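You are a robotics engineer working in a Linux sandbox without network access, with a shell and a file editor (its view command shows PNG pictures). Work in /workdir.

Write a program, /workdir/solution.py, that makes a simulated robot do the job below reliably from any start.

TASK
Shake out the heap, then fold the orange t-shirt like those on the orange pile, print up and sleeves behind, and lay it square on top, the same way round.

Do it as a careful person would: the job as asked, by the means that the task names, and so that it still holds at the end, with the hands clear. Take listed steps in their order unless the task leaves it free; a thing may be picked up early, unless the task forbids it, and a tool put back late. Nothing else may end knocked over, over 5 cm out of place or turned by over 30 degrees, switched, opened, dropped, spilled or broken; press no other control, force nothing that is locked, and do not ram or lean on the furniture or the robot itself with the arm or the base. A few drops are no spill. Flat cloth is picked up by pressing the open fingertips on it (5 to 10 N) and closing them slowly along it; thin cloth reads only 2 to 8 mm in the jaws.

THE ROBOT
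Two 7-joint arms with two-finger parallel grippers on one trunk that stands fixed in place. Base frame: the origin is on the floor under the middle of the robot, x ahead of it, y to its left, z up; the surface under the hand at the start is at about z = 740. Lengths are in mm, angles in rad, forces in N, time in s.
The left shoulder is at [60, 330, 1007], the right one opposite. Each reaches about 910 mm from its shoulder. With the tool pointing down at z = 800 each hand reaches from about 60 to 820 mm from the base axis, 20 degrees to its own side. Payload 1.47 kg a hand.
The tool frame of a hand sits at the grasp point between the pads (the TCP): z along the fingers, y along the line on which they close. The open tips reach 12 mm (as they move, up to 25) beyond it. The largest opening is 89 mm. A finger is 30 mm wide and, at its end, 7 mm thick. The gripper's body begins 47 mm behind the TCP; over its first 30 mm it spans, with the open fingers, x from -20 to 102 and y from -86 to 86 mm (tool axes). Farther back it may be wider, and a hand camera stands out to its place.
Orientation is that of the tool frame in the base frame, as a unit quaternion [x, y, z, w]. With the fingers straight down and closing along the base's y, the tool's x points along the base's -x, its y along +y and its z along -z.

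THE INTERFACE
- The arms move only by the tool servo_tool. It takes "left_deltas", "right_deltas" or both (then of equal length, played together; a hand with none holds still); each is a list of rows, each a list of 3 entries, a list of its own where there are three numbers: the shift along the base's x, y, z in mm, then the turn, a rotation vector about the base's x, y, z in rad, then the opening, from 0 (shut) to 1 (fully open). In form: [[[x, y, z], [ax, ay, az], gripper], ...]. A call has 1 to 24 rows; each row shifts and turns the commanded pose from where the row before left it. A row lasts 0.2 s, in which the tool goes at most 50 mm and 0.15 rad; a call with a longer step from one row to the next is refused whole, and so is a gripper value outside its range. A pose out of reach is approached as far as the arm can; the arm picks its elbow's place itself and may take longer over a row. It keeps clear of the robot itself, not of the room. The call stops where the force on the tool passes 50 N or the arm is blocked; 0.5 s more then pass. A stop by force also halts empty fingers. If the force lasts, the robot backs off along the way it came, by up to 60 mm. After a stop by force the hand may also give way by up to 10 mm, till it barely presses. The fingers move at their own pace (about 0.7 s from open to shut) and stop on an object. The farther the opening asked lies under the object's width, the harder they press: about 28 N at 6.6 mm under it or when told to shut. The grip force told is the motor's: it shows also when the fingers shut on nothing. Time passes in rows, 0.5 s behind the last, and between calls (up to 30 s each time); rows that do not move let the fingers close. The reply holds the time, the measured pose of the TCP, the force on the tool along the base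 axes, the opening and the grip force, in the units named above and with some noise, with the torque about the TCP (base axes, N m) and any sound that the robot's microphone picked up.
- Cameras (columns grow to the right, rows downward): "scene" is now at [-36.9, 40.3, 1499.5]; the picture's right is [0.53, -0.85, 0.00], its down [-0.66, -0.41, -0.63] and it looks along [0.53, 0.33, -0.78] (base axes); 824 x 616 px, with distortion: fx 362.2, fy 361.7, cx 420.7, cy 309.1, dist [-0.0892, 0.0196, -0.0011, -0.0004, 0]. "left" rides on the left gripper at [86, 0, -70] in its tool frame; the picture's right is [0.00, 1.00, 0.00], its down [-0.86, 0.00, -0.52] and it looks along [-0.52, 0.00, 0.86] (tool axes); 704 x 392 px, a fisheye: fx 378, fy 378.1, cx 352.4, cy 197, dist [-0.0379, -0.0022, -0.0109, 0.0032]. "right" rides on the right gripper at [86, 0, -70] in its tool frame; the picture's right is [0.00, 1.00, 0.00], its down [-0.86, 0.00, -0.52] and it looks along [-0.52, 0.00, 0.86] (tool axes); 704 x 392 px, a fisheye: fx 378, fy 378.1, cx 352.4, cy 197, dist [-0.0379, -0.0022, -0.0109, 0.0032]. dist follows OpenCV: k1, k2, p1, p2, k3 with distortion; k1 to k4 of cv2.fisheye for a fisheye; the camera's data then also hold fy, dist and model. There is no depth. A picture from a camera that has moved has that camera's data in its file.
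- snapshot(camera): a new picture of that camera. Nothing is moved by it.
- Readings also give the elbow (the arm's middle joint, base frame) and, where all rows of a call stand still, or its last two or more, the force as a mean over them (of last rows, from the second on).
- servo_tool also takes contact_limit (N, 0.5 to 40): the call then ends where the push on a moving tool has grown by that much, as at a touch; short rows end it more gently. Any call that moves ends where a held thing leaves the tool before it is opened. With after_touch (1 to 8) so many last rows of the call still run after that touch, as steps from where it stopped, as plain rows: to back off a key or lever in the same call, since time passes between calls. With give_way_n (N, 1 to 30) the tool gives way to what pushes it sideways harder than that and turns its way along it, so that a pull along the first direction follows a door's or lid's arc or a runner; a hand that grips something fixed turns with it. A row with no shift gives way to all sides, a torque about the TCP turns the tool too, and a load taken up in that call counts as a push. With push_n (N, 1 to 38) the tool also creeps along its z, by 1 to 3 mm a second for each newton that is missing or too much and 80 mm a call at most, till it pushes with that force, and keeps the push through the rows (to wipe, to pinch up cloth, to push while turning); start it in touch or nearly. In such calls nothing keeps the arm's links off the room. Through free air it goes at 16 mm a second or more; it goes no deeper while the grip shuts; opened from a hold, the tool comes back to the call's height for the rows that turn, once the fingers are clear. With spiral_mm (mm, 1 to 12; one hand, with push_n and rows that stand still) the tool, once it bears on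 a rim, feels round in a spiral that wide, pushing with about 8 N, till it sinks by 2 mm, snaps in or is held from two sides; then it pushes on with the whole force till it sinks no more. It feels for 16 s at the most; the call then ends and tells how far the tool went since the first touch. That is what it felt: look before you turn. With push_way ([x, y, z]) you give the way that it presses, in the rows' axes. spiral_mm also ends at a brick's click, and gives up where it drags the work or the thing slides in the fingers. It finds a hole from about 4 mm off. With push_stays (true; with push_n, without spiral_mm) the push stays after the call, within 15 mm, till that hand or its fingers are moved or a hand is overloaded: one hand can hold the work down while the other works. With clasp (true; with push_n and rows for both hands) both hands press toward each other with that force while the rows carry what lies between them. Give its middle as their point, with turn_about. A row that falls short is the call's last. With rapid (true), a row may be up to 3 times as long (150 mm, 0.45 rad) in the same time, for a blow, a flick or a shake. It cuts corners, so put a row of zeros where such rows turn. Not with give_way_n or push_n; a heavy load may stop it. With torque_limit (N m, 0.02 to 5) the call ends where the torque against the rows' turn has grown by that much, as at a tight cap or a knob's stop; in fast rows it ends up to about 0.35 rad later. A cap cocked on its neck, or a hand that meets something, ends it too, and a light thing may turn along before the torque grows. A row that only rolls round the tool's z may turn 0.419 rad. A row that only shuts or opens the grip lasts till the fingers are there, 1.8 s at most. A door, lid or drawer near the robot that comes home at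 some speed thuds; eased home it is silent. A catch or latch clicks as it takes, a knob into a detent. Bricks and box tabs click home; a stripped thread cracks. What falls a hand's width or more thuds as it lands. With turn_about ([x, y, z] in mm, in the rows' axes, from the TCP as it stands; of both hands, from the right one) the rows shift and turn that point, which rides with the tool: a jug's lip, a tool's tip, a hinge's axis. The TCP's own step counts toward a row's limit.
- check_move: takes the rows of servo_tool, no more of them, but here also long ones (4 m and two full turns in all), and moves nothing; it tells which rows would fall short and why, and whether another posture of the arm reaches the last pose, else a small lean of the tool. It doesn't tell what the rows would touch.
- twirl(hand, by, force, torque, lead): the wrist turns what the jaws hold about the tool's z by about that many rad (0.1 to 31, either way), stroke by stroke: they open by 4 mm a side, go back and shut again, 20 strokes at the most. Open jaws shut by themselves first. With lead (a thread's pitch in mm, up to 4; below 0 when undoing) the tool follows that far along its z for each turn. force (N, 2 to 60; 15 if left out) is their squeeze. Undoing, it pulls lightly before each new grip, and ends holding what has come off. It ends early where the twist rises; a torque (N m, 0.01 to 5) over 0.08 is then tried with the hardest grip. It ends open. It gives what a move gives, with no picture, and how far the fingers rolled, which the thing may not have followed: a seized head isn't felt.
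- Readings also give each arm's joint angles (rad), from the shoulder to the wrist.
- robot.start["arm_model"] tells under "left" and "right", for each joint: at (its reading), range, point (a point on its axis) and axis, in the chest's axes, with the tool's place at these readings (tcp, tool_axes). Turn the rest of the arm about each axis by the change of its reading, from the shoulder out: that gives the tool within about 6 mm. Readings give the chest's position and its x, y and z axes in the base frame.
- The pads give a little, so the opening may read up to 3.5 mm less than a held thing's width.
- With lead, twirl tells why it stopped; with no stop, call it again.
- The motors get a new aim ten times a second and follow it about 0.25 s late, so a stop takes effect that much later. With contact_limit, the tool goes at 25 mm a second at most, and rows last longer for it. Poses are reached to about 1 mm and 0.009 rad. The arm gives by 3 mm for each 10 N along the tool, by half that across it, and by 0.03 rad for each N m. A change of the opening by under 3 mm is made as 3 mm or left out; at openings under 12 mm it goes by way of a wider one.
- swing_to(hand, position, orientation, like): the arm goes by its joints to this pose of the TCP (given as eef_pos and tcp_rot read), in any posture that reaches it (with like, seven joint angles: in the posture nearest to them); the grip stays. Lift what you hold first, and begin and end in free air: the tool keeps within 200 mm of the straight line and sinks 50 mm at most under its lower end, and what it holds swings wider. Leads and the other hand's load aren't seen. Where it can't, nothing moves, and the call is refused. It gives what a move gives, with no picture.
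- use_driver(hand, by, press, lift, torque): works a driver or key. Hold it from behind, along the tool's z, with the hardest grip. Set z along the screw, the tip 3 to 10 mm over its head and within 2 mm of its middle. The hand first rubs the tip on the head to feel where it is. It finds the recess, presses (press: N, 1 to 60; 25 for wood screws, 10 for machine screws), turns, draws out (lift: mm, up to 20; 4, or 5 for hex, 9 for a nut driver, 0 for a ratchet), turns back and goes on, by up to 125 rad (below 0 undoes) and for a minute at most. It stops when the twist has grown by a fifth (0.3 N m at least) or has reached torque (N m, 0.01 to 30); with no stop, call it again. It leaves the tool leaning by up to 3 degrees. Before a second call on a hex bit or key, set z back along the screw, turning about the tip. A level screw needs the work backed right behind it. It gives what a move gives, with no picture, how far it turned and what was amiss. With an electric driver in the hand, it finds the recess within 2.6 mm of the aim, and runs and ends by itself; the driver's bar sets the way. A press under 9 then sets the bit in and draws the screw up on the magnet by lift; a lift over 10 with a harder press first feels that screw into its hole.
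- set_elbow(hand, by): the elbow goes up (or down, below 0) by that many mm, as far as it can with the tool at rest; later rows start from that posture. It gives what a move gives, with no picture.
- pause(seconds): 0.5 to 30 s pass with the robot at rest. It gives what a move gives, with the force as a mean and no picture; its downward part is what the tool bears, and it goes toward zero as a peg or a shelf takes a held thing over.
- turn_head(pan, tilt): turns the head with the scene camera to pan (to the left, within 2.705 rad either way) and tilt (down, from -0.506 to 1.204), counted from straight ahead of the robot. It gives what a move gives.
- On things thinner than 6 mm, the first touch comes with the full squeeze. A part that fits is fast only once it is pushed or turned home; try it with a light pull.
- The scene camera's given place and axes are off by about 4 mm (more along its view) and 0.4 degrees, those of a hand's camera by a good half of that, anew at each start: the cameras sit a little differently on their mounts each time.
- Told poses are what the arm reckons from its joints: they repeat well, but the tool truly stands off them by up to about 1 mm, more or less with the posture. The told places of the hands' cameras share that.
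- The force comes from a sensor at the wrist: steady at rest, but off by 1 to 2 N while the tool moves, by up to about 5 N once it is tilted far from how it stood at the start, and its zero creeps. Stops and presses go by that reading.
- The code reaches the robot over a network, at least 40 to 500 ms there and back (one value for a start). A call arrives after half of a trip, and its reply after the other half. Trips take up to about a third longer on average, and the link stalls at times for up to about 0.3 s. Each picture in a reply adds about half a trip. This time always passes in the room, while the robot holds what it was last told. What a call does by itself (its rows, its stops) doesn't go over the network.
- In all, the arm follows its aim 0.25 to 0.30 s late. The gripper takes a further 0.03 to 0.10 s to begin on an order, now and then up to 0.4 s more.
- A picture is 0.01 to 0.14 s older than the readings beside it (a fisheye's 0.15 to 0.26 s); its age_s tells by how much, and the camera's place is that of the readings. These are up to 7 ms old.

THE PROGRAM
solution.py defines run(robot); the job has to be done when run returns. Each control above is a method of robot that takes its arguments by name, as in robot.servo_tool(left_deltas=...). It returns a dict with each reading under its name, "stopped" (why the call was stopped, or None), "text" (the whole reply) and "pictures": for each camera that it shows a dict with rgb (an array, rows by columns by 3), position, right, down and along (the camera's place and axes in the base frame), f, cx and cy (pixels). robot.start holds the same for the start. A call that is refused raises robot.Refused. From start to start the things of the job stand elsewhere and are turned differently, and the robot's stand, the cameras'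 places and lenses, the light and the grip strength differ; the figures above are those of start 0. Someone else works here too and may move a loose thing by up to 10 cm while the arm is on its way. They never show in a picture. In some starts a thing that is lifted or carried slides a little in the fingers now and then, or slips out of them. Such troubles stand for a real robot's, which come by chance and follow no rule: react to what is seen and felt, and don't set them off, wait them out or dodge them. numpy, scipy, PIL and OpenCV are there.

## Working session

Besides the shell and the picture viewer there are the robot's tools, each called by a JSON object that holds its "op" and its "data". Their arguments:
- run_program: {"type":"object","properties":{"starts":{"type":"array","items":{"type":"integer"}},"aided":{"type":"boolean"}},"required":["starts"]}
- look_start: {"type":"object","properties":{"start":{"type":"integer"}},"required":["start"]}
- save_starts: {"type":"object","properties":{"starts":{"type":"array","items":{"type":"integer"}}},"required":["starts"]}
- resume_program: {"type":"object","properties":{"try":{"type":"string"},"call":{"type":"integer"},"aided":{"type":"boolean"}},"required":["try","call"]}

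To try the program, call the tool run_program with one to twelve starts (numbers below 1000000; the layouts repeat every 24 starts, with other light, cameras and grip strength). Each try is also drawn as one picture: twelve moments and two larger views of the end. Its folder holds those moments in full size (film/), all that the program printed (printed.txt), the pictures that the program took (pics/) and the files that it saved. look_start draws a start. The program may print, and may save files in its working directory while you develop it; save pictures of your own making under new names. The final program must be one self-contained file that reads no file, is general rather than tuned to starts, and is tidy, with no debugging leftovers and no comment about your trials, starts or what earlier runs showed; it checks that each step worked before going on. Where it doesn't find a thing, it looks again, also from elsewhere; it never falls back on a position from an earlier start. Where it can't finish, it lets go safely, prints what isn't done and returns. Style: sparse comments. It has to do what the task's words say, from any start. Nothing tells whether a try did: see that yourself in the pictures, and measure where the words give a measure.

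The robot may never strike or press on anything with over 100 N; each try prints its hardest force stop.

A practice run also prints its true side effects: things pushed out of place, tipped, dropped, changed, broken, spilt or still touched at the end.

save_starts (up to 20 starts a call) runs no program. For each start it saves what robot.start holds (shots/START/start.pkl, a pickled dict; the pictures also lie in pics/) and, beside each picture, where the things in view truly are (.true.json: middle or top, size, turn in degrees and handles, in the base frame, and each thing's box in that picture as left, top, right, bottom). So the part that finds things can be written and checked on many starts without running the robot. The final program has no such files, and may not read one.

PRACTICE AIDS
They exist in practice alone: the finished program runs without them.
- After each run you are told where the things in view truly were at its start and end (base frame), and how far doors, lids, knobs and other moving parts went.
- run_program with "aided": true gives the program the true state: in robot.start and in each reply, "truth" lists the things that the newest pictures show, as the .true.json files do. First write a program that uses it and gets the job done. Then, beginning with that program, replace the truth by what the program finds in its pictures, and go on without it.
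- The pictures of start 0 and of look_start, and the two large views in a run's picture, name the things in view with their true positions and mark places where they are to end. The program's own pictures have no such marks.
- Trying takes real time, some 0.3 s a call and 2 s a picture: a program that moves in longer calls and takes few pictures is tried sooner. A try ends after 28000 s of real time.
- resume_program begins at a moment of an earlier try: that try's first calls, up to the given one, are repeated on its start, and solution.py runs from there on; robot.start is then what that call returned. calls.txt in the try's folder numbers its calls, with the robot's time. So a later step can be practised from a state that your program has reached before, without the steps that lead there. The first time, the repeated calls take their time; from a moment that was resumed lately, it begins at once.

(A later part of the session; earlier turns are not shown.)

View /tmp/v.png

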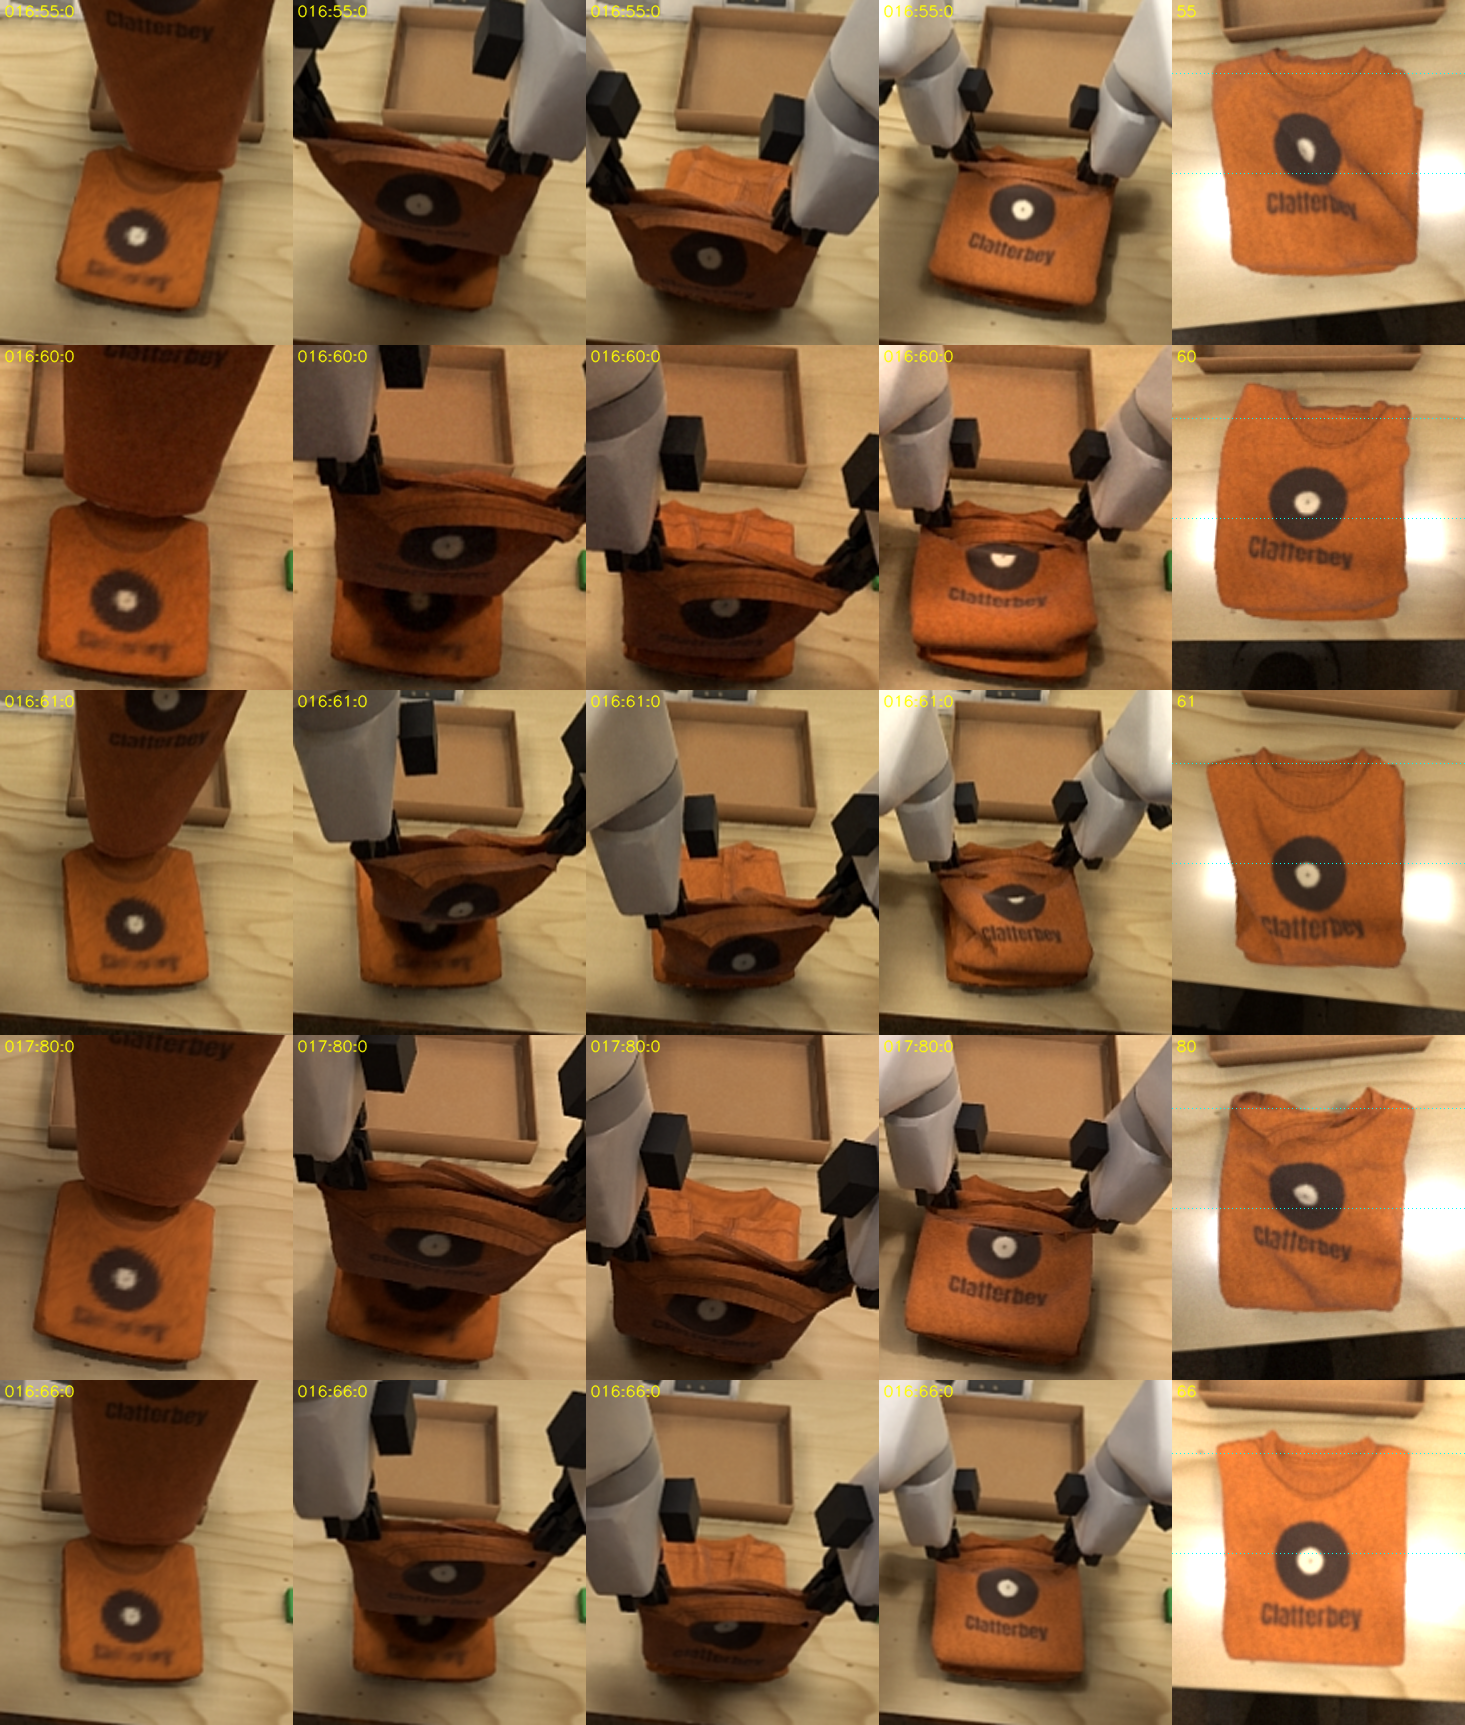

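```bash
cd /workdir/dev; wc -l *.py; cat mk.sh; cat head.py; cat motion.py
```

```text
   101 alt.py
    56 devhooks.py
    37 fake.py
    20 fk.py
    19 hang.py
    32 head.py
   508 job.py
   284 job_old1.py
   402 job_old2.py
   424 job_old3.py
   510 job_old4.py
    62 lib0.py
   112 lib1.py
    43 main1.py
   194 motion.py
   169 motion_old2.py
   177 motion_old3.py
    18 neck.py
    13 pin.py
    11 rep.py
    11 steps.py
    19 t_fin.py
    21 t_hem.py
     9 t_pile.py
    14 t_sv.py
     7 vary.py
    20 vd.py
    22 vf.py
    21 vg.py
   208 vision.py
    42 viz.py
    22 vp.py
     7 vr.py
    13 vs.py
    20 vsh.py
    18 vside.py
    20 vstrip.py
    30 vt.py
    21 vv.py
  3737 total
#!/bin/bash
cd /workdir/dev; cat head.py motion.py vision.py job.py devhooks.py - > /workdir/solution.py; python3 -m py_compile /workdir/solution.py
import cv2
import numpy as np
from scipy import ndimage, optimize
from scipy.spatial.transform import Rotation

TABLE = 740.0


def unit(v):
    return np.asarray(v, float) / (np.linalg.norm(v) + 1e-9)


def polar(a):
    return np.array([np.cos(a), np.sin(a)])


def angle(v):
    return float(np.arctan2(v[1], v[0]))


def left_of(v):
    return np.array([-v[1], v[0]])


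def wrap(a, period=2 * np.pi):
    return (a + period / 2) % period - period / 2


def at(xy, height):
    return np.array([xy[0], xy[1], TABLE + height])


HANDS = ('left', 'right')
SHOULDER = {'left': np.array([60.0, 330.0, 1007.0]), 'right': np.array([60.0, -330.0, 1007.0])}
REACH = 630.0
PINCH = 0.45

# A pose is [x, y, z, heading of the tool's x, lean toward x, lean toward y, opening].


class Trouble(Exception):
    """A step did not work; the hands have to let go and look again."""


class Missing(Trouble):
    """The shirt is not on the free part of the bench."""


def rotation(pose):
    return Rotation.from_rotvec([pose[5], -pose[4], 0]) * Rotation.from_euler('xz', [np.pi, pose[3]])


def stretch(hand, position, lean):
    """Distance from the shoulder to the wrist."""
    tilt = np.linalg.norm(lean)
    axis = np.append(unit(lean) * np.sin(tilt), -np.cos(tilt))
    to_wrist = position - 247 * axis - SHOULDER[hand]
    along = to_wrist @ axis
    return np.hypot(along, np.linalg.norm(to_wrist - along * axis) - 76)


def outward(hand, position):
    return angle(np.asarray(position)[:2] - SHOULDER[hand][:2])


def needed_lean(hand, position, way=None, most=1.2, base=(0, 0)):
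    way = polar(outward(hand, position) if way is None else way)
    leans = base + way * np.arange(0, most + 0.01, 0.04)[:, None]
    stretches = np.array([stretch(hand, position, lean) for lean in leans])
    easy = stretches < REACH - 15
    return leans[np.argmax(easy) if easy.any() else np.argmin(stretches)]


def depth(pose):
    """How far the open hand's lowest point lies under the TCP."""
    half = 7 + 44.5 * pose[6]
    points = [[x, s * y, z] for s in (-1, 1) for x, y, z in (
        (-15, half, 24), (15, half, 24), (-20, half + 40, -47), (20, half + 40, -47), (102, 25, -47))]
    return -rotation(pose).apply(points)[:, 2].min()


def make_pose(hand, position, heading, opening=0.0, lean=None):
    lean = needed_lean(hand, position) if lean is None else lean
    return np.concatenate([position, [heading], lean, [opening]])


def hover(hand, xy, gap, heading, opening=0.0, lean=(0, 0)):
    """The pose that keeps the fingertips at xy, that far over the table, leaning on as the reach demands."""
    lean = needed_lean(hand, at(xy, gap + 24), most=0.85 if gap < 150 else 1.2, base=lean)
    pose = np.concatenate([at(xy, 0), [heading], lean, [opening]])
    pose[:2] -= 15 * rotation(pose).apply([0, 0, 1])[:2]
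    pose[2] += gap + depth(pose)
    return pose


def touching(hand, xy, heading, opening=PINCH, camera_down=0.0):
    """Both fingertips on the table round xy, leaning only as the reach demands; None if it is too far."""
    camera_up = np.cos(heading - outward(hand, xy)) >= 0 and not camera_down
    way = polar(heading) * (1 if camera_up else -1)
    tilt = np.linalg.norm(needed_lean(hand, at(xy, 24), angle(way), 0.8 if camera_up else 0.56))
    tilt = max(tilt, camera_down)
    back = 24 * np.sin(tilt) - 15 * np.cos(tilt) * min(1, tilt / 0.15)
    pose = np.concatenate([at(xy - back * way, 0), [heading], tilt * way, [opening]])
    pose[2] += depth(pose)
    return pose if stretch(hand, pose[:3], pose[4:6]) < REACH else None


def elbow_room(hand, pose):
    """Distance from the wrist to the other arm's shoulder."""
    other = SHOULDER[hand] * [1, -1, 1]
    return np.linalg.norm(pose[:3] - rotation(pose).apply([0, 0, 247]) - other)


def pinch_pose(hand, xy, across, opening=PINCH):
    """A touching pose that closes as nearly along `across` as the reach allows."""
    out = outward(hand, xy)
    poses = [touching(hand, xy, out + share * wrap(across + np.pi / 2 - out, np.pi), opening)
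             for share in np.linspace(1, 0, 7)]
    poses = [pose for pose in poses if pose is not None]
    if not poses:
        raise Trouble('the cloth is out of reach')
    return max(poses, key=lambda pose: min(elbow_room(hand, pose), 225))


def changed(pose, shift=(0, 0, 0), opening=None):
    pose = pose.copy()
    pose[:3] += shift
    if opening is not None:
        pose[6] = opening
    return pose


class Arms:
    def __init__(self, robot):
        self.robot = robot
        self.pose = {hand: np.append(np.zeros(6), min(1, robot.start[hand + '_gripper_width'] / 88)) for hand in HANDS}
        self.read(robot.start)

    def read(self, reply):
        self.reply = reply
        for (hand, pose), sense in zip(self.pose.items(), (1, -1)):
            turn = Rotation.from_quat(reply[hand + '_tcp_rot'])
            axis = turn.apply([0, 0, 1])
            pose[:3] = reply[hand + '_eef_pos']
            pose[4:6] = unit(axis[:2]) * np.arccos(np.clip(-axis[2], -1, 1))
            upright = Rotation.from_rotvec([-pose[5], pose[4], 0]) * turn
            rough = outward(hand, pose) + sense * reply[hand + '_joint angles'][6]
            pose[3] = rough + wrap(angle(upright.apply([1, 0, 0])) - rough)

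    def force(self, hand):
        return np.array(self.reply[hand + '_wrist_force'])

    def holds(self, hand):
        return self.reply[hand + '_gripper_width'] > 1.0

    def go(self, paths, step=48.0, **options):
        """Move the hands in step with each other through their lists of poses."""
        paths = {hand: np.vstack([self.pose[hand], path]) for hand, path in paths.items()}
        turn = 0.42 if options.get('rapid') else 0.14
        rows = {hand: [] for hand in paths}
        for leg in np.stack(list(paths.values()), 1)[1:] - np.stack(list(paths.values()), 1)[:-1]:
            need = np.maximum(np.linalg.norm(leg[:, :3], axis=1) / step,
                              (np.abs(leg[:, 3]) + np.linalg.norm(leg[:, 4:6], axis=1)) / turn)
            count = max(1, int(np.ceil(need.max())))
            for hand, change in zip(paths, leg):
                rows[hand] += [change / count] * count
        poses = {hand: paths[hand][0] + np.cumsum([np.zeros(7)] + rows[hand], axis=0) for hand in paths}
        for first in range(0, len(next(iter(rows.values()))), 24):
            deltas = {}
            for hand in paths:
                part = poses[hand][first:first + 25]
                deltas[hand + '_deltas'] = [
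                    [(b - a)[:3].tolist(), (rotation(b) * rotation(a).inv()).as_rotvec().tolist(),
                     float(np.clip(round(b[6], 3), 0, 1))] for a, b in zip(part, part[1:])]
                self.pose[hand][6] = np.clip(part[-1][6], 0, 1)
            self.read(self.robot.servo_tool(**deltas, **options))
            if self.reply['stopped'] and 'contact_limit' in options:
                break
            if self.reply['stopped']:
                raise Trouble(self.reply['stopped'])
        return max(np.linalg.norm(self.pose[hand][:3] - path[-1, :3]) for hand, path in paths.items())

    def reach(self, paths, within, **options):
        """Like go, but a hand that falls short of its last pose tries again."""
        for _ in range(3):
            short = self.go(paths, **options)
            if short < within:
                return
            note('short', short, self.reply['text'][:300])
            paths = {hand: np.atleast_2d(path)[-1] for hand, path in paths.items()}
        raise Trouble('a hand cannot get to its place')

    def untwist(self, hand):
        """Bring an elbow that has wandered round back over its arm."""
        joints, pose = self.reply[hand + '_joint angles'], self.pose[hand]
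        if abs(joints[2]) > 1.2:
            posture = [outward(hand, pose), -0.3, 0, 2.0, 0, 1.3, joints[6]]
            try:
                self.read(self.robot.swing_to(hand=hand, position=pose[:3].tolist(),
                                              orientation=rotation(pose).as_quat().tolist(), like=posture))
            except self.robot.Refused:
                self.read(self.robot.set_elbow(hand=hand, by=150))
            note('swing', hand, joints, self.reply[hand + '_joint angles'])

    def pinch(self, poses, slides, thickness=4.0, force=7.0, least=1.4):
        """Press on the cloth and close along it, while each hand slides a little. Returns the hands left empty."""
        self.reach({hand: changed(pose, (0, 0, thickness + 65)) for hand, pose in poses.items()}, 8, step=90, rapid=True)
        if self.go({hand: changed(pose, (0, 0, thickness + 1)) for hand, pose in poses.items()}, contact_limit=9) > 20:
            raise Trouble('a hand cannot get down to the cloth')
        note('contact', [(np.array(self.reply[h + '_wrist_force']), np.array(self.reply[h + '_wrist_torque']), self.pose[h][2] - poses[h][2]) for h in poses])
        self.go({hand: [changed(self.pose[hand], np.append((1 - share) * slides[hand], 0), share * pose[6])
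                        for share in (1, 1, 0.8, 0.6, 0.36, 0, 0)] for hand, pose in poses.items()},
                push_n=force, push_way=[0, 0, -1])
        note('pinch', [(self.reply[h + '_gripper_width'], self.reply[h + '_gripper_force'], self.pose[h][2] - poses[h][2]) for h in poses])
        return [hand for hand in poses if self.reply[hand + '_gripper_width'] < least]

    def tip(self, hand):
        """Where the fingertips are, seen from above."""
        pose = self.pose[hand]
        return pose[:2] + 15 * rotation(pose).apply([0, 0, 1])[:2]

    def release(self, hands, away=(0, 0), opening=0.4):
        self.go({hand: [changed(self.pose[hand], shift, opening) for shift in (
            (0, 0, 0), (away[0] / 2, away[1] / 2, 12), (away[0], away[1], 80))] for hand in hands}, step=40)
```

```bash
cd /workdir/dev; sed -n 1,480p job.py
```

```text
# The flat shirt's outline: across from its middle line, and down from the collar's tips.
LENGTH = 426.0
HALF = np.array([[0, 12], [52, 0], [140, 42], [243, 110], [196, 187], [160, 173], [158, LENGTH]])
SHIRT = np.vstack([HALF, HALF[:0:-1] * [-1, 1]])
SIDES = dict(zip(HANDS, (1, -1)))
PILE = 42.0
STEPS = 34
P = dict(hold=130, crease=84, hem=80, hemv=355, tipv=99, bite=0.34, origin=122, drag=10, high=275, low=200, back=-5, end=4,
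         endgap=14, dv=40, dopen=0.56, widen=10, sweep=45, drop=6, sopen=0.25, redo=0, umax=84, shift=2)


class Job:
    def __init__(self, robot):
        self.robot = robot
        self.arms = Arms(robot)
        self.centre, self.far = np.array([470.0, 380.0]), 640.0
        self.held_at = self.centre

    def parked(self, hand, beside):
        """A pose high over the bench that keeps out of the other hand's way."""
        if hand == 'left':
            return make_pose(hand, [450, max(520, beside + 420), 1150], 0.0, PINCH)
        return make_pose(hand, [min(560, self.far - 170), min(-170, beside - 420), 1050], 0.9, PINCH)

    def look(self, hand, xy, height):
        """Two pictures from one place over xy, which between them see past the fingers."""
        pictures = []
        for lean in (0.56, 0.16):
            pose = np.array([*at(xy, height), 0, lean, 0, 1])
            pose[:3] -= rotation(pose).apply([86, 0, -70])
            while stretch(hand, pose[:3], pose[4:6]) > REACH:
                pose[:3] -= 10 * unit(pose[:3] - SHOULDER[hand])
            self.arms.go({h: [pose if h == hand else self.parked(h, xy[1])] * 2 for h in HANDS}, step=100, rapid=True)
            if not pictures:
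                for h in HANDS:
                    self.arms.untwist(h)
            pictures.append(self.robot.snapshot(camera=hand)['pictures'][hand])
        return pictures

    def survey(self):
        """Find the heap, the pile and the free part of the bench."""
        for shift in ((0, 0), (100, -150), (60, 120), (-60, -300)):
            self.view = top_view(self.look('left', self.centre + shift, 560))
            cloth, self.ink = cloth_mask(self.view)
            found = blobs(cloth)
            piles = [b for b in found if pile_like(self.view, b)]
            heaps = [b for b in found if not any(b is pile for pile in piles)]
            if not (piles and heaps):
                continue
            self.pile = GRID[piles[0]].mean(0)
            self.shirt, self.line = heaps[0], outline(heaps[0])
            bare, things = bench(self.view, cloth, self.shirt)
            self.bench = bench_top(bare, self.shirt)
            self.near, self.far = GRID[self.bench, 0].min(), GRID[self.bench, 0].max()
            if self.far - self.near > LENGTH + 30 and self.make_room(things):
                self.centre = np.array([(self.near + self.far) / 2 - 20, (self.left + self.right) / 2])
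                note('survey', self.near, self.far, self.right, self.left)
                return
        raise Trouble('the heap, the pile or the bench is not in view')

    def make_room(self, things):
        """Take those things as the obstacles, unless they leave no room for the shirt."""
        free = self.bench & ~things
        first, last = (int((self.near + x - ORIGIN[0]) / MM) for x in (20, 420))
        rows, _ = ndimage.label(free[:, first:last].all(1))
        ys = GRID[rows == np.argmax(np.bincount(rows, minlength=2)[1:]) + 1, 0, 1]
        if len(ys) * MM < LENGTH:
            return False
        self.things, self.right, self.left = things, ys[0], ys[-1]
        self.room, self.clear = signed_distance(free), signed_distance(~things)
        return True

    def see_shirt(self):
        self.view = top_view(self.look('left', self.centre, 560))
        cloth, self.ink = cloth_mask(self.view)
        found = blobs(cloth)
        piles = [b for b in found if pile_like(self.view, b) and np.linalg.norm(GRID[b].mean(0) - self.pile) < 160]
        others = [b for b in found if not any(b is pile for pile in piles)]
        if piles and others:
            self.pile = GRID[piles[0]].mean(0)
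            bare, things = bench(self.view, cloth, others[0])
            self.make_room(morph(self.things & ~bare, cv2.MORPH_OPEN, 6) | things)
        else:
            others = blobs(cloth & (self.clear > 0), 3000)
        if not others:
            raise Missing('the shirt is not on the bench')
        self.shirt, self.line = others[0], outline(others[0])

    def lay_trailing(self, height):
        """Lay down what hangs from the left hand so that its lowest tip trails on the right."""
        end = np.array([self.near + 210, min(self.left - 30, self.right + 600)])
        start = end - np.array([0.18, 1.12]) * height
        self.arms.go({'left': [hover('left', start, height, 0), hover('left', start + [0, 15], height, 0)]})
        self.arms.go({'left': [hover('left', end - [0, 25], 20, 0), hover('left', end, 10, 0)]}, step=42)
        self.arms.release(['left'], (0, 20))
        self.held_at = end

    def shake_heap(self):
        xy = GRID[self.shirt].mean(0)
        grip = hover('left', xy, 45, 0, 0.5)
        self.arms.go({'left': [changed(grip, (0, 0, 110)), grip]})
        self.arms.go({'left': changed(grip, opening=0)})
        if not self.arms.holds('left'):
            raise Trouble('the heap was missed')
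        self.arms.go({'left': hover('left', xy, 400, 0)})
        high = self.arms.pose['left'].copy()
        low = changed(high, (0, 0, -80))
        self.arms.go({'left': [low, low, high, high, low, low, high, high]}, step=140, rapid=True)
        self.lay_trailing(380)

    def farthest(self, place):
        return np.argmax(np.linalg.norm(self.line - place, axis=1) * (sample(self.clear, self.line) > 25))

    def tip(self, k):
        """A point of the outline, and the way from there into the cloth."""
        around = self.line[np.arange(k - 15, k + 16) % len(self.line)]
        return self.line[k], unit(around.mean(0) - self.line[k])

    def take(self, edges, thickness=5.0, bite=PINCH):
        """Pinch the cloth's edge, given for each hand as a point and the way into the cloth."""
        empty = list(edges)
        for extra in (0, 0.15):
            poses = {hand: pinch_pose(hand, edges[hand][0] + (44 * (bite + extra) - 6) * edges[hand][1],
                                      angle(edges[hand][1]), bite + extra) for hand in empty}
            empty = self.arms.pinch(poses, {hand: 6 * edges[hand][1] for hand in empty}, thickness)
            if not empty:
                return
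            self.arms.release(empty)
        raise Trouble('the pinch is empty')

    def hang(self, k):
        self.take({'left': self.tip(k)})
        self.arms.go({'left': hover('left', self.arms.tip('left'), 300, 0)})
        self.lay_trailing(520)

    def grip(self):
        """The middle between the hands, the angle from right to left, their distance and how each is turned."""
        left, right = (self.arms.tip(hand) for hand in HANDS)
        across = angle(left - right)
        return (left + right) / 2, across, np.linalg.norm(left - right), {h: self.arms.pose[h][3] - across for h in HANDS}

    @staticmethod
    def carry(middle, across, width, gap, turns):
        return {hand: hover(hand, middle + side * width / 2 * polar(across), gap, across + turns[hand])
                for hand, side in SIDES.items()}

    def glide(self, *stations, **options):
        self.arms.reach({hand: [poses[hand] for poses in stations] for hand in HANDS}, 40, **options)

    def ends(self):
        """The held end of the trailed shirt, and the hem's apex at its other end, away from the collar."""
        last = self.farthest(self.held_at)
        first = self.farthest(self.line[last])
        axis = unit(self.line[last] - self.line[first])
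        along, aside = np.array([axis, left_of(axis)]) @ (self.line - self.line[first]).T
        bend = np.where((along > 45) & (along < 150), bends(self.line, 9), 0)
        collars = [c for c in find_collars(self.line) if c['error'] < 1.3 and c['width'] > 80]
        if bend.min() < -0.8:
            side = np.sign(wrap(first - np.argmin(bend), len(self.line)))
        elif collars:
            side = -np.sign((collars[0]['middle'] - self.line[first]) @ left_of(axis))
        else:
            side = np.sign(left_of(axis)[0])
        for k in np.argsort(-(along + 1.4 * side * aside)):
            xy = self.line[k]
            if (along[k] > 0.75 * along[last] and sample(self.room, xy[None])[0] > 5
                    and touching('right', xy + 10 * polar(outward('right', xy)), outward('right', xy)) is not None):
                return {'left': self.tip(first), 'right': self.tip(k)}
        raise Trouble('the trailing end is out of reach')

    def spread_diagonal(self):
        self.take(self.ends())
        middle, across, width, turns = self.grip()
        start = np.array([max(self.near + 20, 250), self.right + 50 + width / 2])
        end = start + [360, 0]
        self.glide(self.carry(middle, across, width, 120, turns), self.carry(start, np.pi / 2, width + 10, 330, turns))
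        note('diagonal', width)
        self.glide(self.carry(end - [25, 0], np.pi / 2, width + 10, 25, turns),
                   self.carry(end, np.pi / 2, width + 10, 10, turns), step=42)
        self.arms.release(HANDS, (15, 0))
        self.held_at = end - [0, width / 2]

    def find_collar(self, straight=60):
        for collar in find_collars(self.line):
            note('collar', collar['width'], collar['dip'], collar['error'], [s[1:] for s in collar['sides']])
            if collar['error'] < 1.3 and collar['width'] > 80 and min(s[2] for s in collar['sides']) >= straight:
                return collar
        return None

    def face_up(self, collar):
        strength = neckline_depth(self.view, collar)
        chest = np.linalg.norm(GRID[self.ink] - collar['middle'] - 125 * collar['frame'][1], axis=1) < 50
        note('face', strength, chest.sum() * MM ** 2)
        return strength > 0.028 or chest.sum() * MM ** 2 > 400

    def nearest(self, place):
        return np.argmin(np.linalg.norm(self.line - place, axis=1))

    def shoulders(self, collar):
        """The shoulder edges for the two hands, and whether the print would face the robot once they are lifted."""
        across, down = collar['frame']
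        edges = []
        for side, (end, _, _) in zip((-1, 1), collar['sides']):
            tip = collar['middle'] + side * across * collar['width'] / 2
            along = unit(end - tip)
            edges.append((self.line[self.nearest(tip + P['hold'] * along)], side * left_of(along)))
        edges.sort(key=lambda edge: -(edge[0] @ polar(1.1)))
        top_faces_robot = down @ left_of(edges[0][0] - edges[1][0]) > 0
        return dict(zip(HANDS, edges)), top_faces_robot == self.face_up(collar)

    def sleeve_beyond(self, collar, shoulder):
        across, down = collar['frame']
        return self.nearest(collar['middle'] + np.sign((shoulder - collar['middle']) @ across) * 265 * across + 110 * down)

    def plan_flat(self, width):
        """Where on the free table two hands can lay the shirt: the collar's middle and the way to the hem."""
        best = (-np.inf, None, None)
        edge = np.vstack([np.linspace(a, b, 4, endpoint=False) for a, b in zip(SHIRT, np.roll(SHIRT, -1, 0))])
        xs, ys = np.meshgrid(np.arange(self.near, self.near + 160, 10), np.arange(self.right + 150, self.left - 150, 10))
        tops = np.stack([xs.ravel(), ys.ravel()], 1)
        for way in np.radians(np.arange(-30, 16, 5)):
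            down = polar(way)
            spots = tops[:, None] + edge @ np.array([left_of(down), down])
            for top, room, clear in zip(tops, sample(self.room, spots).min(1), sample(self.clear, spots).min(1)):
                right = top - left_of(down) * width / 2
                reaches = ((at(right + 35 * down, 30), 0.75), (at(right + 420 * down, 340), 1.1),
                           (at(top + 40 * down - 84 * left_of(down), 30), 0.42))
                slack = min(REACH - stretch('right', p, polar(outward('right', p)) * tilt) for p, tilt in reaches)
                score = (2 * min(room, 25) + min(clear, 60) + 2 * min(slack, 0) + 0.1 * min(slack, 60) - 20 * abs(way)
                         + 0.3 * min(top[0], 270))
                if score > best[0]:
                    best = (score, top, down, room, clear, slack)
        note('plan', best)
        return best[1:3]

    def lay_by_shoulders(self, collar, edges):
        self.take(edges, 4)
        middle, across, width, turns = self.grip()
        held = (middle - collar['middle']) @ collar['frame'][1]
        top, way = self.plan_flat(width)
        end = top + (held - 5) * way
        hanging = LENGTH - held

        def station(ahead, gap):
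            return self.carry(end + ahead * way, angle(way) + np.pi / 2, width + 8, gap, turns)

        self.glide(self.carry(middle, across, width, 150, turns), station(hanging + 25, hanging + 35), step=45)
        note('shoulders', width, held)
        self.glide(station(hanging - 35, hanging - 5), station(25, 25), station(0, 8), step=42)
        self.arms.release(HANDS, -15 * way)
        self.held_at = end

    def set_frame(self, collar):
        """The shirt's own axes: from the collar's middle toward the middle of its lower body."""
        self.top = collar['middle']
        points = GRID[self.shirt] - self.top
        lower = points[points @ collar['frame'][1] > 215]
        down = unit(lower.mean(0)) if len(lower) else collar['frame'][1]
        self.frame = np.array([left_of(down), down])

    @property
    def own(self):
        return (self.line - self.top) @ self.frame.T

    def place(self, u, v):
        return self.top + np.array([u, v]) @ self.frame

    def edge_at(self, side, v):
        own = self.own
        return (side * own[np.abs(own[:, 1] - v) < 6, 0]).max(initial=0)

    def lies_flat(self, collar):
        """Whether the shirt lies open, print down, with its collar toward the robot."""
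        self.set_frame(collar)
        own = self.own
        sides = [self.edge_at(side, v) for side in (1, -1) for v in (215, 260, 305)]
        sleeves = [(side * own[own[:, 1] < 215, 0]).max() for side in (1, -1)]
        hem = min(own[np.abs(own[:, 0] - u) < 15, 1].max(initial=0) for u in (-110, 0, 110))
        skew = angle(self.frame @ collar['frame'][1]) - np.pi / 2
        note('flat', sides, sleeves, hem, skew, angle(self.frame[1]))
        return (140 < min(sides) and max(sides) < 175 and min(sleeves) > 200 and hem > LENGTH - 20 and abs(skew) < 0.12
                and self.frame[1, 0] > 0.75 and self.shoulder_pinch('right', 84, 40) is not None and not self.face_up(collar))

    def sleeve_tip(self, side):
        own = self.own
        return own[np.argmax(np.where(own[:, 1] < 230, own @ (polar(0.1) * [side, 1]), 0))]

    def fold_over(self, side, edge, crease, level, stack):
        """Turn the edge over the crease to that level of the shirt, and brush it flat on leaving."""
        way = -side * self.frame[0]
        self.take({'left': (self.place(*edge), way)}, 4, P['bite'])
        start, heading = self.arms.tip('left'), self.arms.pose['left'][3]
        reach = (self.top - start) @ way - crease
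        rise = (level - edge[1]) * self.frame[1]
        twist = 2 * wrap(angle(self.frame[1]) - heading, np.pi)
        note('fold', side, edge, reach, twist)

        def pose(along, gap, share=1.0, opening=0.0):
            return hover('left', start + along * way + share * rise, gap, heading + share * twist, opening)

        self.arms.go({'left': [pose(0.25 * reach, 0.4 * reach + 3, 0.1), pose(0.9 * reach, 0.8 * reach + 3, 0.45),
                               pose(1.5 * reach, 0.55 * reach + stack / 2, 0.8), pose(2 * reach, stack)]}, step=25)
        if not self.arms.holds('left'):
            raise Trouble('the edge slipped')
        self.arms.go({'left': [pose(2 * reach + along, stack + up, opening=0.22)
                               for along, up in ((0, -1), (1, -1), (30, 12), (45, 80))]}, step=30)

    def refresh(self):
        self.see_shirt()
        note('edges', 1, self.top, *[[int(self.edge_at(side, v)) for v in range(40, 420, 40)] for side in (1, -1)], STATE['truth']['top_z'], self.frame @ (STATE['truth']['neck'][:2] - self.top))

    def excess(self, side):
        """The point that stands out farthest on that side of the strip, and by how much."""
        own = self.own
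        over = side * own[:, 0] - np.interp(own[:, 1], (60, 160, LENGTH), (102, 88, 80))
        return own[np.argmax(over)], over.max()

    def fold_sides(self):
        for side, stack in ((1, 11), (-1, 19)):
            self.fold_over(side, (side * self.edge_at(side, P['hemv']), P['hemv']), P['hem'], P['hemv'], 9)
            self.refresh()
            self.fold_over(side, self.sleeve_tip(side) + [0, 4], P['crease'], P['tipv'], stack)
            self.refresh()
            point, over = self.excess(side)
            if over > 30:
                self.fold_over(side, point, P['crease'], point[1], stack)
                self.refresh()
        narrowest = min(self.edge_at(side, v) for side in (1, -1) for v in range(60, 400, 30))
        note('strip', narrowest, [self.excess(side)[1] for side in (1, -1)])
        if narrowest < 45 or max(self.excess(side)[1] for side in (1, -1)) > 18:
            raise Trouble('the sides are not folded straight')

    def see_stack(self, height):
        view = top_view(self.look('right', self.pile, 480), height)
        found = blobs(cloth_mask(view)[0])
        return view, sorted(found, key=lambda b: np.linalg.norm(GRID[b].mean(0) - self.pile))

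    def see_pile(self):
        """The pile's middle, and the way to its collar: the print's disc lies the other way."""
        for _ in range(3):
            view, found = self.see_stack(PILE - 8)
            piles = [b for b in found if pile_like(view, b)]
            if not piles:
                continue
            centre, size, turn = cv2.minAreaRect(outline(piles[0]).astype(np.float32))
            moved, self.pile = np.linalg.norm(self.pile - centre), np.array(centre)
            self.disc = find_disc(view, piles[0])[0]
            self.pile_way = max((polar(np.radians(turn + k)) for k in (0, 90, 180, 270)),
                                key=lambda way: way @ (self.pile - self.disc))
            note('pile', self.pile, size, np.degrees(angle(self.pile_way)))
            if moved < 50:
                return
        raise Trouble('the pile is not in view')

    @staticmethod
    def facing_out(hand, xy, way):
        """The heading that closes the jaws along the way, with the camera turned from the other hand."""
        return outward(hand, xy) + np.clip(angle(way) + SIDES[hand] * 1.45 - outward(hand, xy), -2.75, 2.75)

    def shoulder_pinch(self, hand, u, v):
        xy = self.place(SIDES[hand] * u, v)
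        return touching(hand, xy, self.facing_out(hand, xy, self.frame[1]), P['dopen'], 0.2)

    def drape(self):
        """Lift the strip by its shoulders, trail its lower half onto the pile and lay the upper half back over it."""
        down = self.frame[1]
        empty = list(HANDS)
        for deeper in (0, 8, 4):
            poses = {hand: self.shoulder_pinch(hand, np.clip(self.edge_at(SIDES[hand], 55) - 94 + P['umax'], 74, P['umax']), P['dv'] + deeper)
                     for hand in empty}
            if any(pose is None for pose in poses.values()):
                raise Trouble('the shoulders are out of reach')
            empty = self.arms.pinch(poses, {hand: 5 * down for hand in empty}, 7, 8, 2.3)
            if not empty:
                break
            self.arms.release(empty)
        else:
            raise Trouble('the pinch is empty')
        middle, _, width, _ = self.grip()
        aside, held = self.frame @ (middle - self.top)
        hanging = LENGTH - held
        note('drape', width, aside, held)

        def station(xy, way, gap, widen=P['widen']):
            poses = {}
            for hand, side in SIDES.items():
                spot = xy + side * (width + widen) / 2 * left_of(way)
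                poses[hand] = hover(hand, spot, gap, self.facing_out(hand, spot, way), lean=-0.22 * side * left_of(way))
            return poses

        self.glide(station(middle + 15 * down, down, 50), station(middle + 130 * down, down, 220),
                   station(middle + 240 * down, down, hanging + 80), step=35)
        way = self.pile_way
        fold = self.pile - P['origin'] * way + (aside + P['shift']) * left_of(way)

        def over(along, gap):
            return station(fold + along * way, way, PILE + gap)

        self.glide(over(175, hanging + 38), over(175, hanging + 20), step=30)
        photo(self.robot)
        self.glide(over(140, hanging - 15), over(P['drag'], P['high']), step=25)
        photo(self.robot)
        self.glide(over(P['back'], P['low']), step=25)
        photo(self.robot)
        end = 222 - held + P['end']
        self.glide(over(end - 30, P['endgap'] + 30), over(end, P['endgap']), step=25)
        photo(self.robot)
        if not all(self.arms.holds(hand) for hand in HANDS):
            raise Trouble('a shoulder slipped')
        self.arms.go({hand: [changed(self.arms.pose[hand], (*(along * way), up), P['sopen'])
                             for along, up in ((2, 0), (4, 0), (P['sweep'], -P['drop']), (P['sweep'] + 20, 90))] for hand in HANDS}, step=30)

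    def faults(self):
        """What is wrong with the shirt as it lies on the pile, each with its share of what is allowed."""
        view, found = self.see_stack(PILE + 20)
        disc, roundness = find_disc(view, found[0]) if found else (None, 0)
        if disc is None or len(found) > 1:
            return {'it does not lie print up on the pile': 9.0}
        frame = np.array([left_of(self.pile_way), self.pile_way])
        u, v = frame @ (outline(found[0]) - self.pile).T
        aside, ahead = frame @ (disc - self.disc)
        a, b = np.moveaxis((GRID - disc) @ frame.T, -1, 0)
        plain = (morph(found[0], cv2.MORPH_ERODE, 12) & (np.hypot(a, b) > 44) & (b > -80) & (b < 58)
                 & ((np.abs(a) > 60) | (b > -35)))
        note('faults', [u.min(), u.max(), v.min(), v.max()], aside, ahead, roundness, wrinkles(view, plain))
        return {'it stands out at a side': (np.abs(u).max() - 90) / 18,
                'it stands out at an end': (np.abs(v).max() - 109) / 23,
                'it lies off the middle': max(abs(aside) / 16, abs(ahead - 12) / 26),
                'it is not smooth': max((1 - roundness) / 0.14, wrinkles(view, plain) / 0.056)}

    def take_back(self):
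        """Pick the shirt off the pile and trail it out on the bench."""
        self.arms.go({'right': self.parked('right', self.pile[1])})
        for along in (55, -20):
            pose = pinch_pose('left', self.pile + along * self.pile_way, angle(self.pile_way))
            if not self.arms.pinch({'left': pose}, {'left': np.zeros(2)}, PILE + 20):
                self.arms.go({'left': hover('left', self.arms.tip('left'), PILE + 520, -0.5)}, step=35)
                return self.lay_trailing(520)
            self.arms.release(['left'])
        raise Trouble('the shirt is not on the pile')

    def let_go(self):
        """Lay down whatever still hangs from a hand, and raise both hands."""
        holding = [hand for hand in HANDS if self.arms.holds(hand) and self.arms.pose[hand][6] < 0.05]
        free = {hand: changed(self.arms.pose[hand], (0, 0, max(0, TABLE + 130 - self.arms.pose[hand][2])), PINCH)
                for hand in HANDS if hand not in holding}
        if free:
            self.arms.go(free)
        if not holding:
            return
        if all(self.arms.pose[hand][2] < TABLE + 70 for hand in holding):
            return self.arms.release(holding)
        if holding == ['left']:
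            self.arms.go({'right': self.parked('right', 100)})
            self.arms.go({'left': hover('left', self.arms.tip('left'), 540, 0)})
            return self.lay_trailing(520)
        if holding == ['right']:
            self.arms.go({'left': self.parked('left', 200)})
            spot = np.array([self.near + 170, self.right + 170])
            turn = outward('right', spot)
            self.arms.go({'right': [hover('right', self.arms.tip('right'), 500, turn), hover('right', spot, 480, turn),
                                    hover('right', spot, 40, turn)]})
        else:
            middle, across, width, turns = self.grip()
            spot = np.array([self.near + 170, self.right + 60 + width / 2])
            self.glide(self.carry(middle, across, width, 470, turns), self.carry(spot + [120, 0], np.pi / 2, width, 470, turns),
                       self.carry(spot, np.pi / 2, width, 30, turns))
        self.arms.release(holding)
        self.held_at = self.arms.tip(holding[0])

    def open_out(self, last, again):
        """One step toward the flat shirt, chosen by what the last one has left. Returns the stage reached."""
        self.see_shirt()
        truth(last)
        collar = self.find_collar()
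        if collar and last in ('shoulders', 'lost') and self.lies_flat(collar):
            return 'flat'
        if collar and last in ('diagonal', 'shoulders', 'lost') and again < 1:
            edges, print_faces_robot = self.shoulders(collar)
            if print_faces_robot:
```

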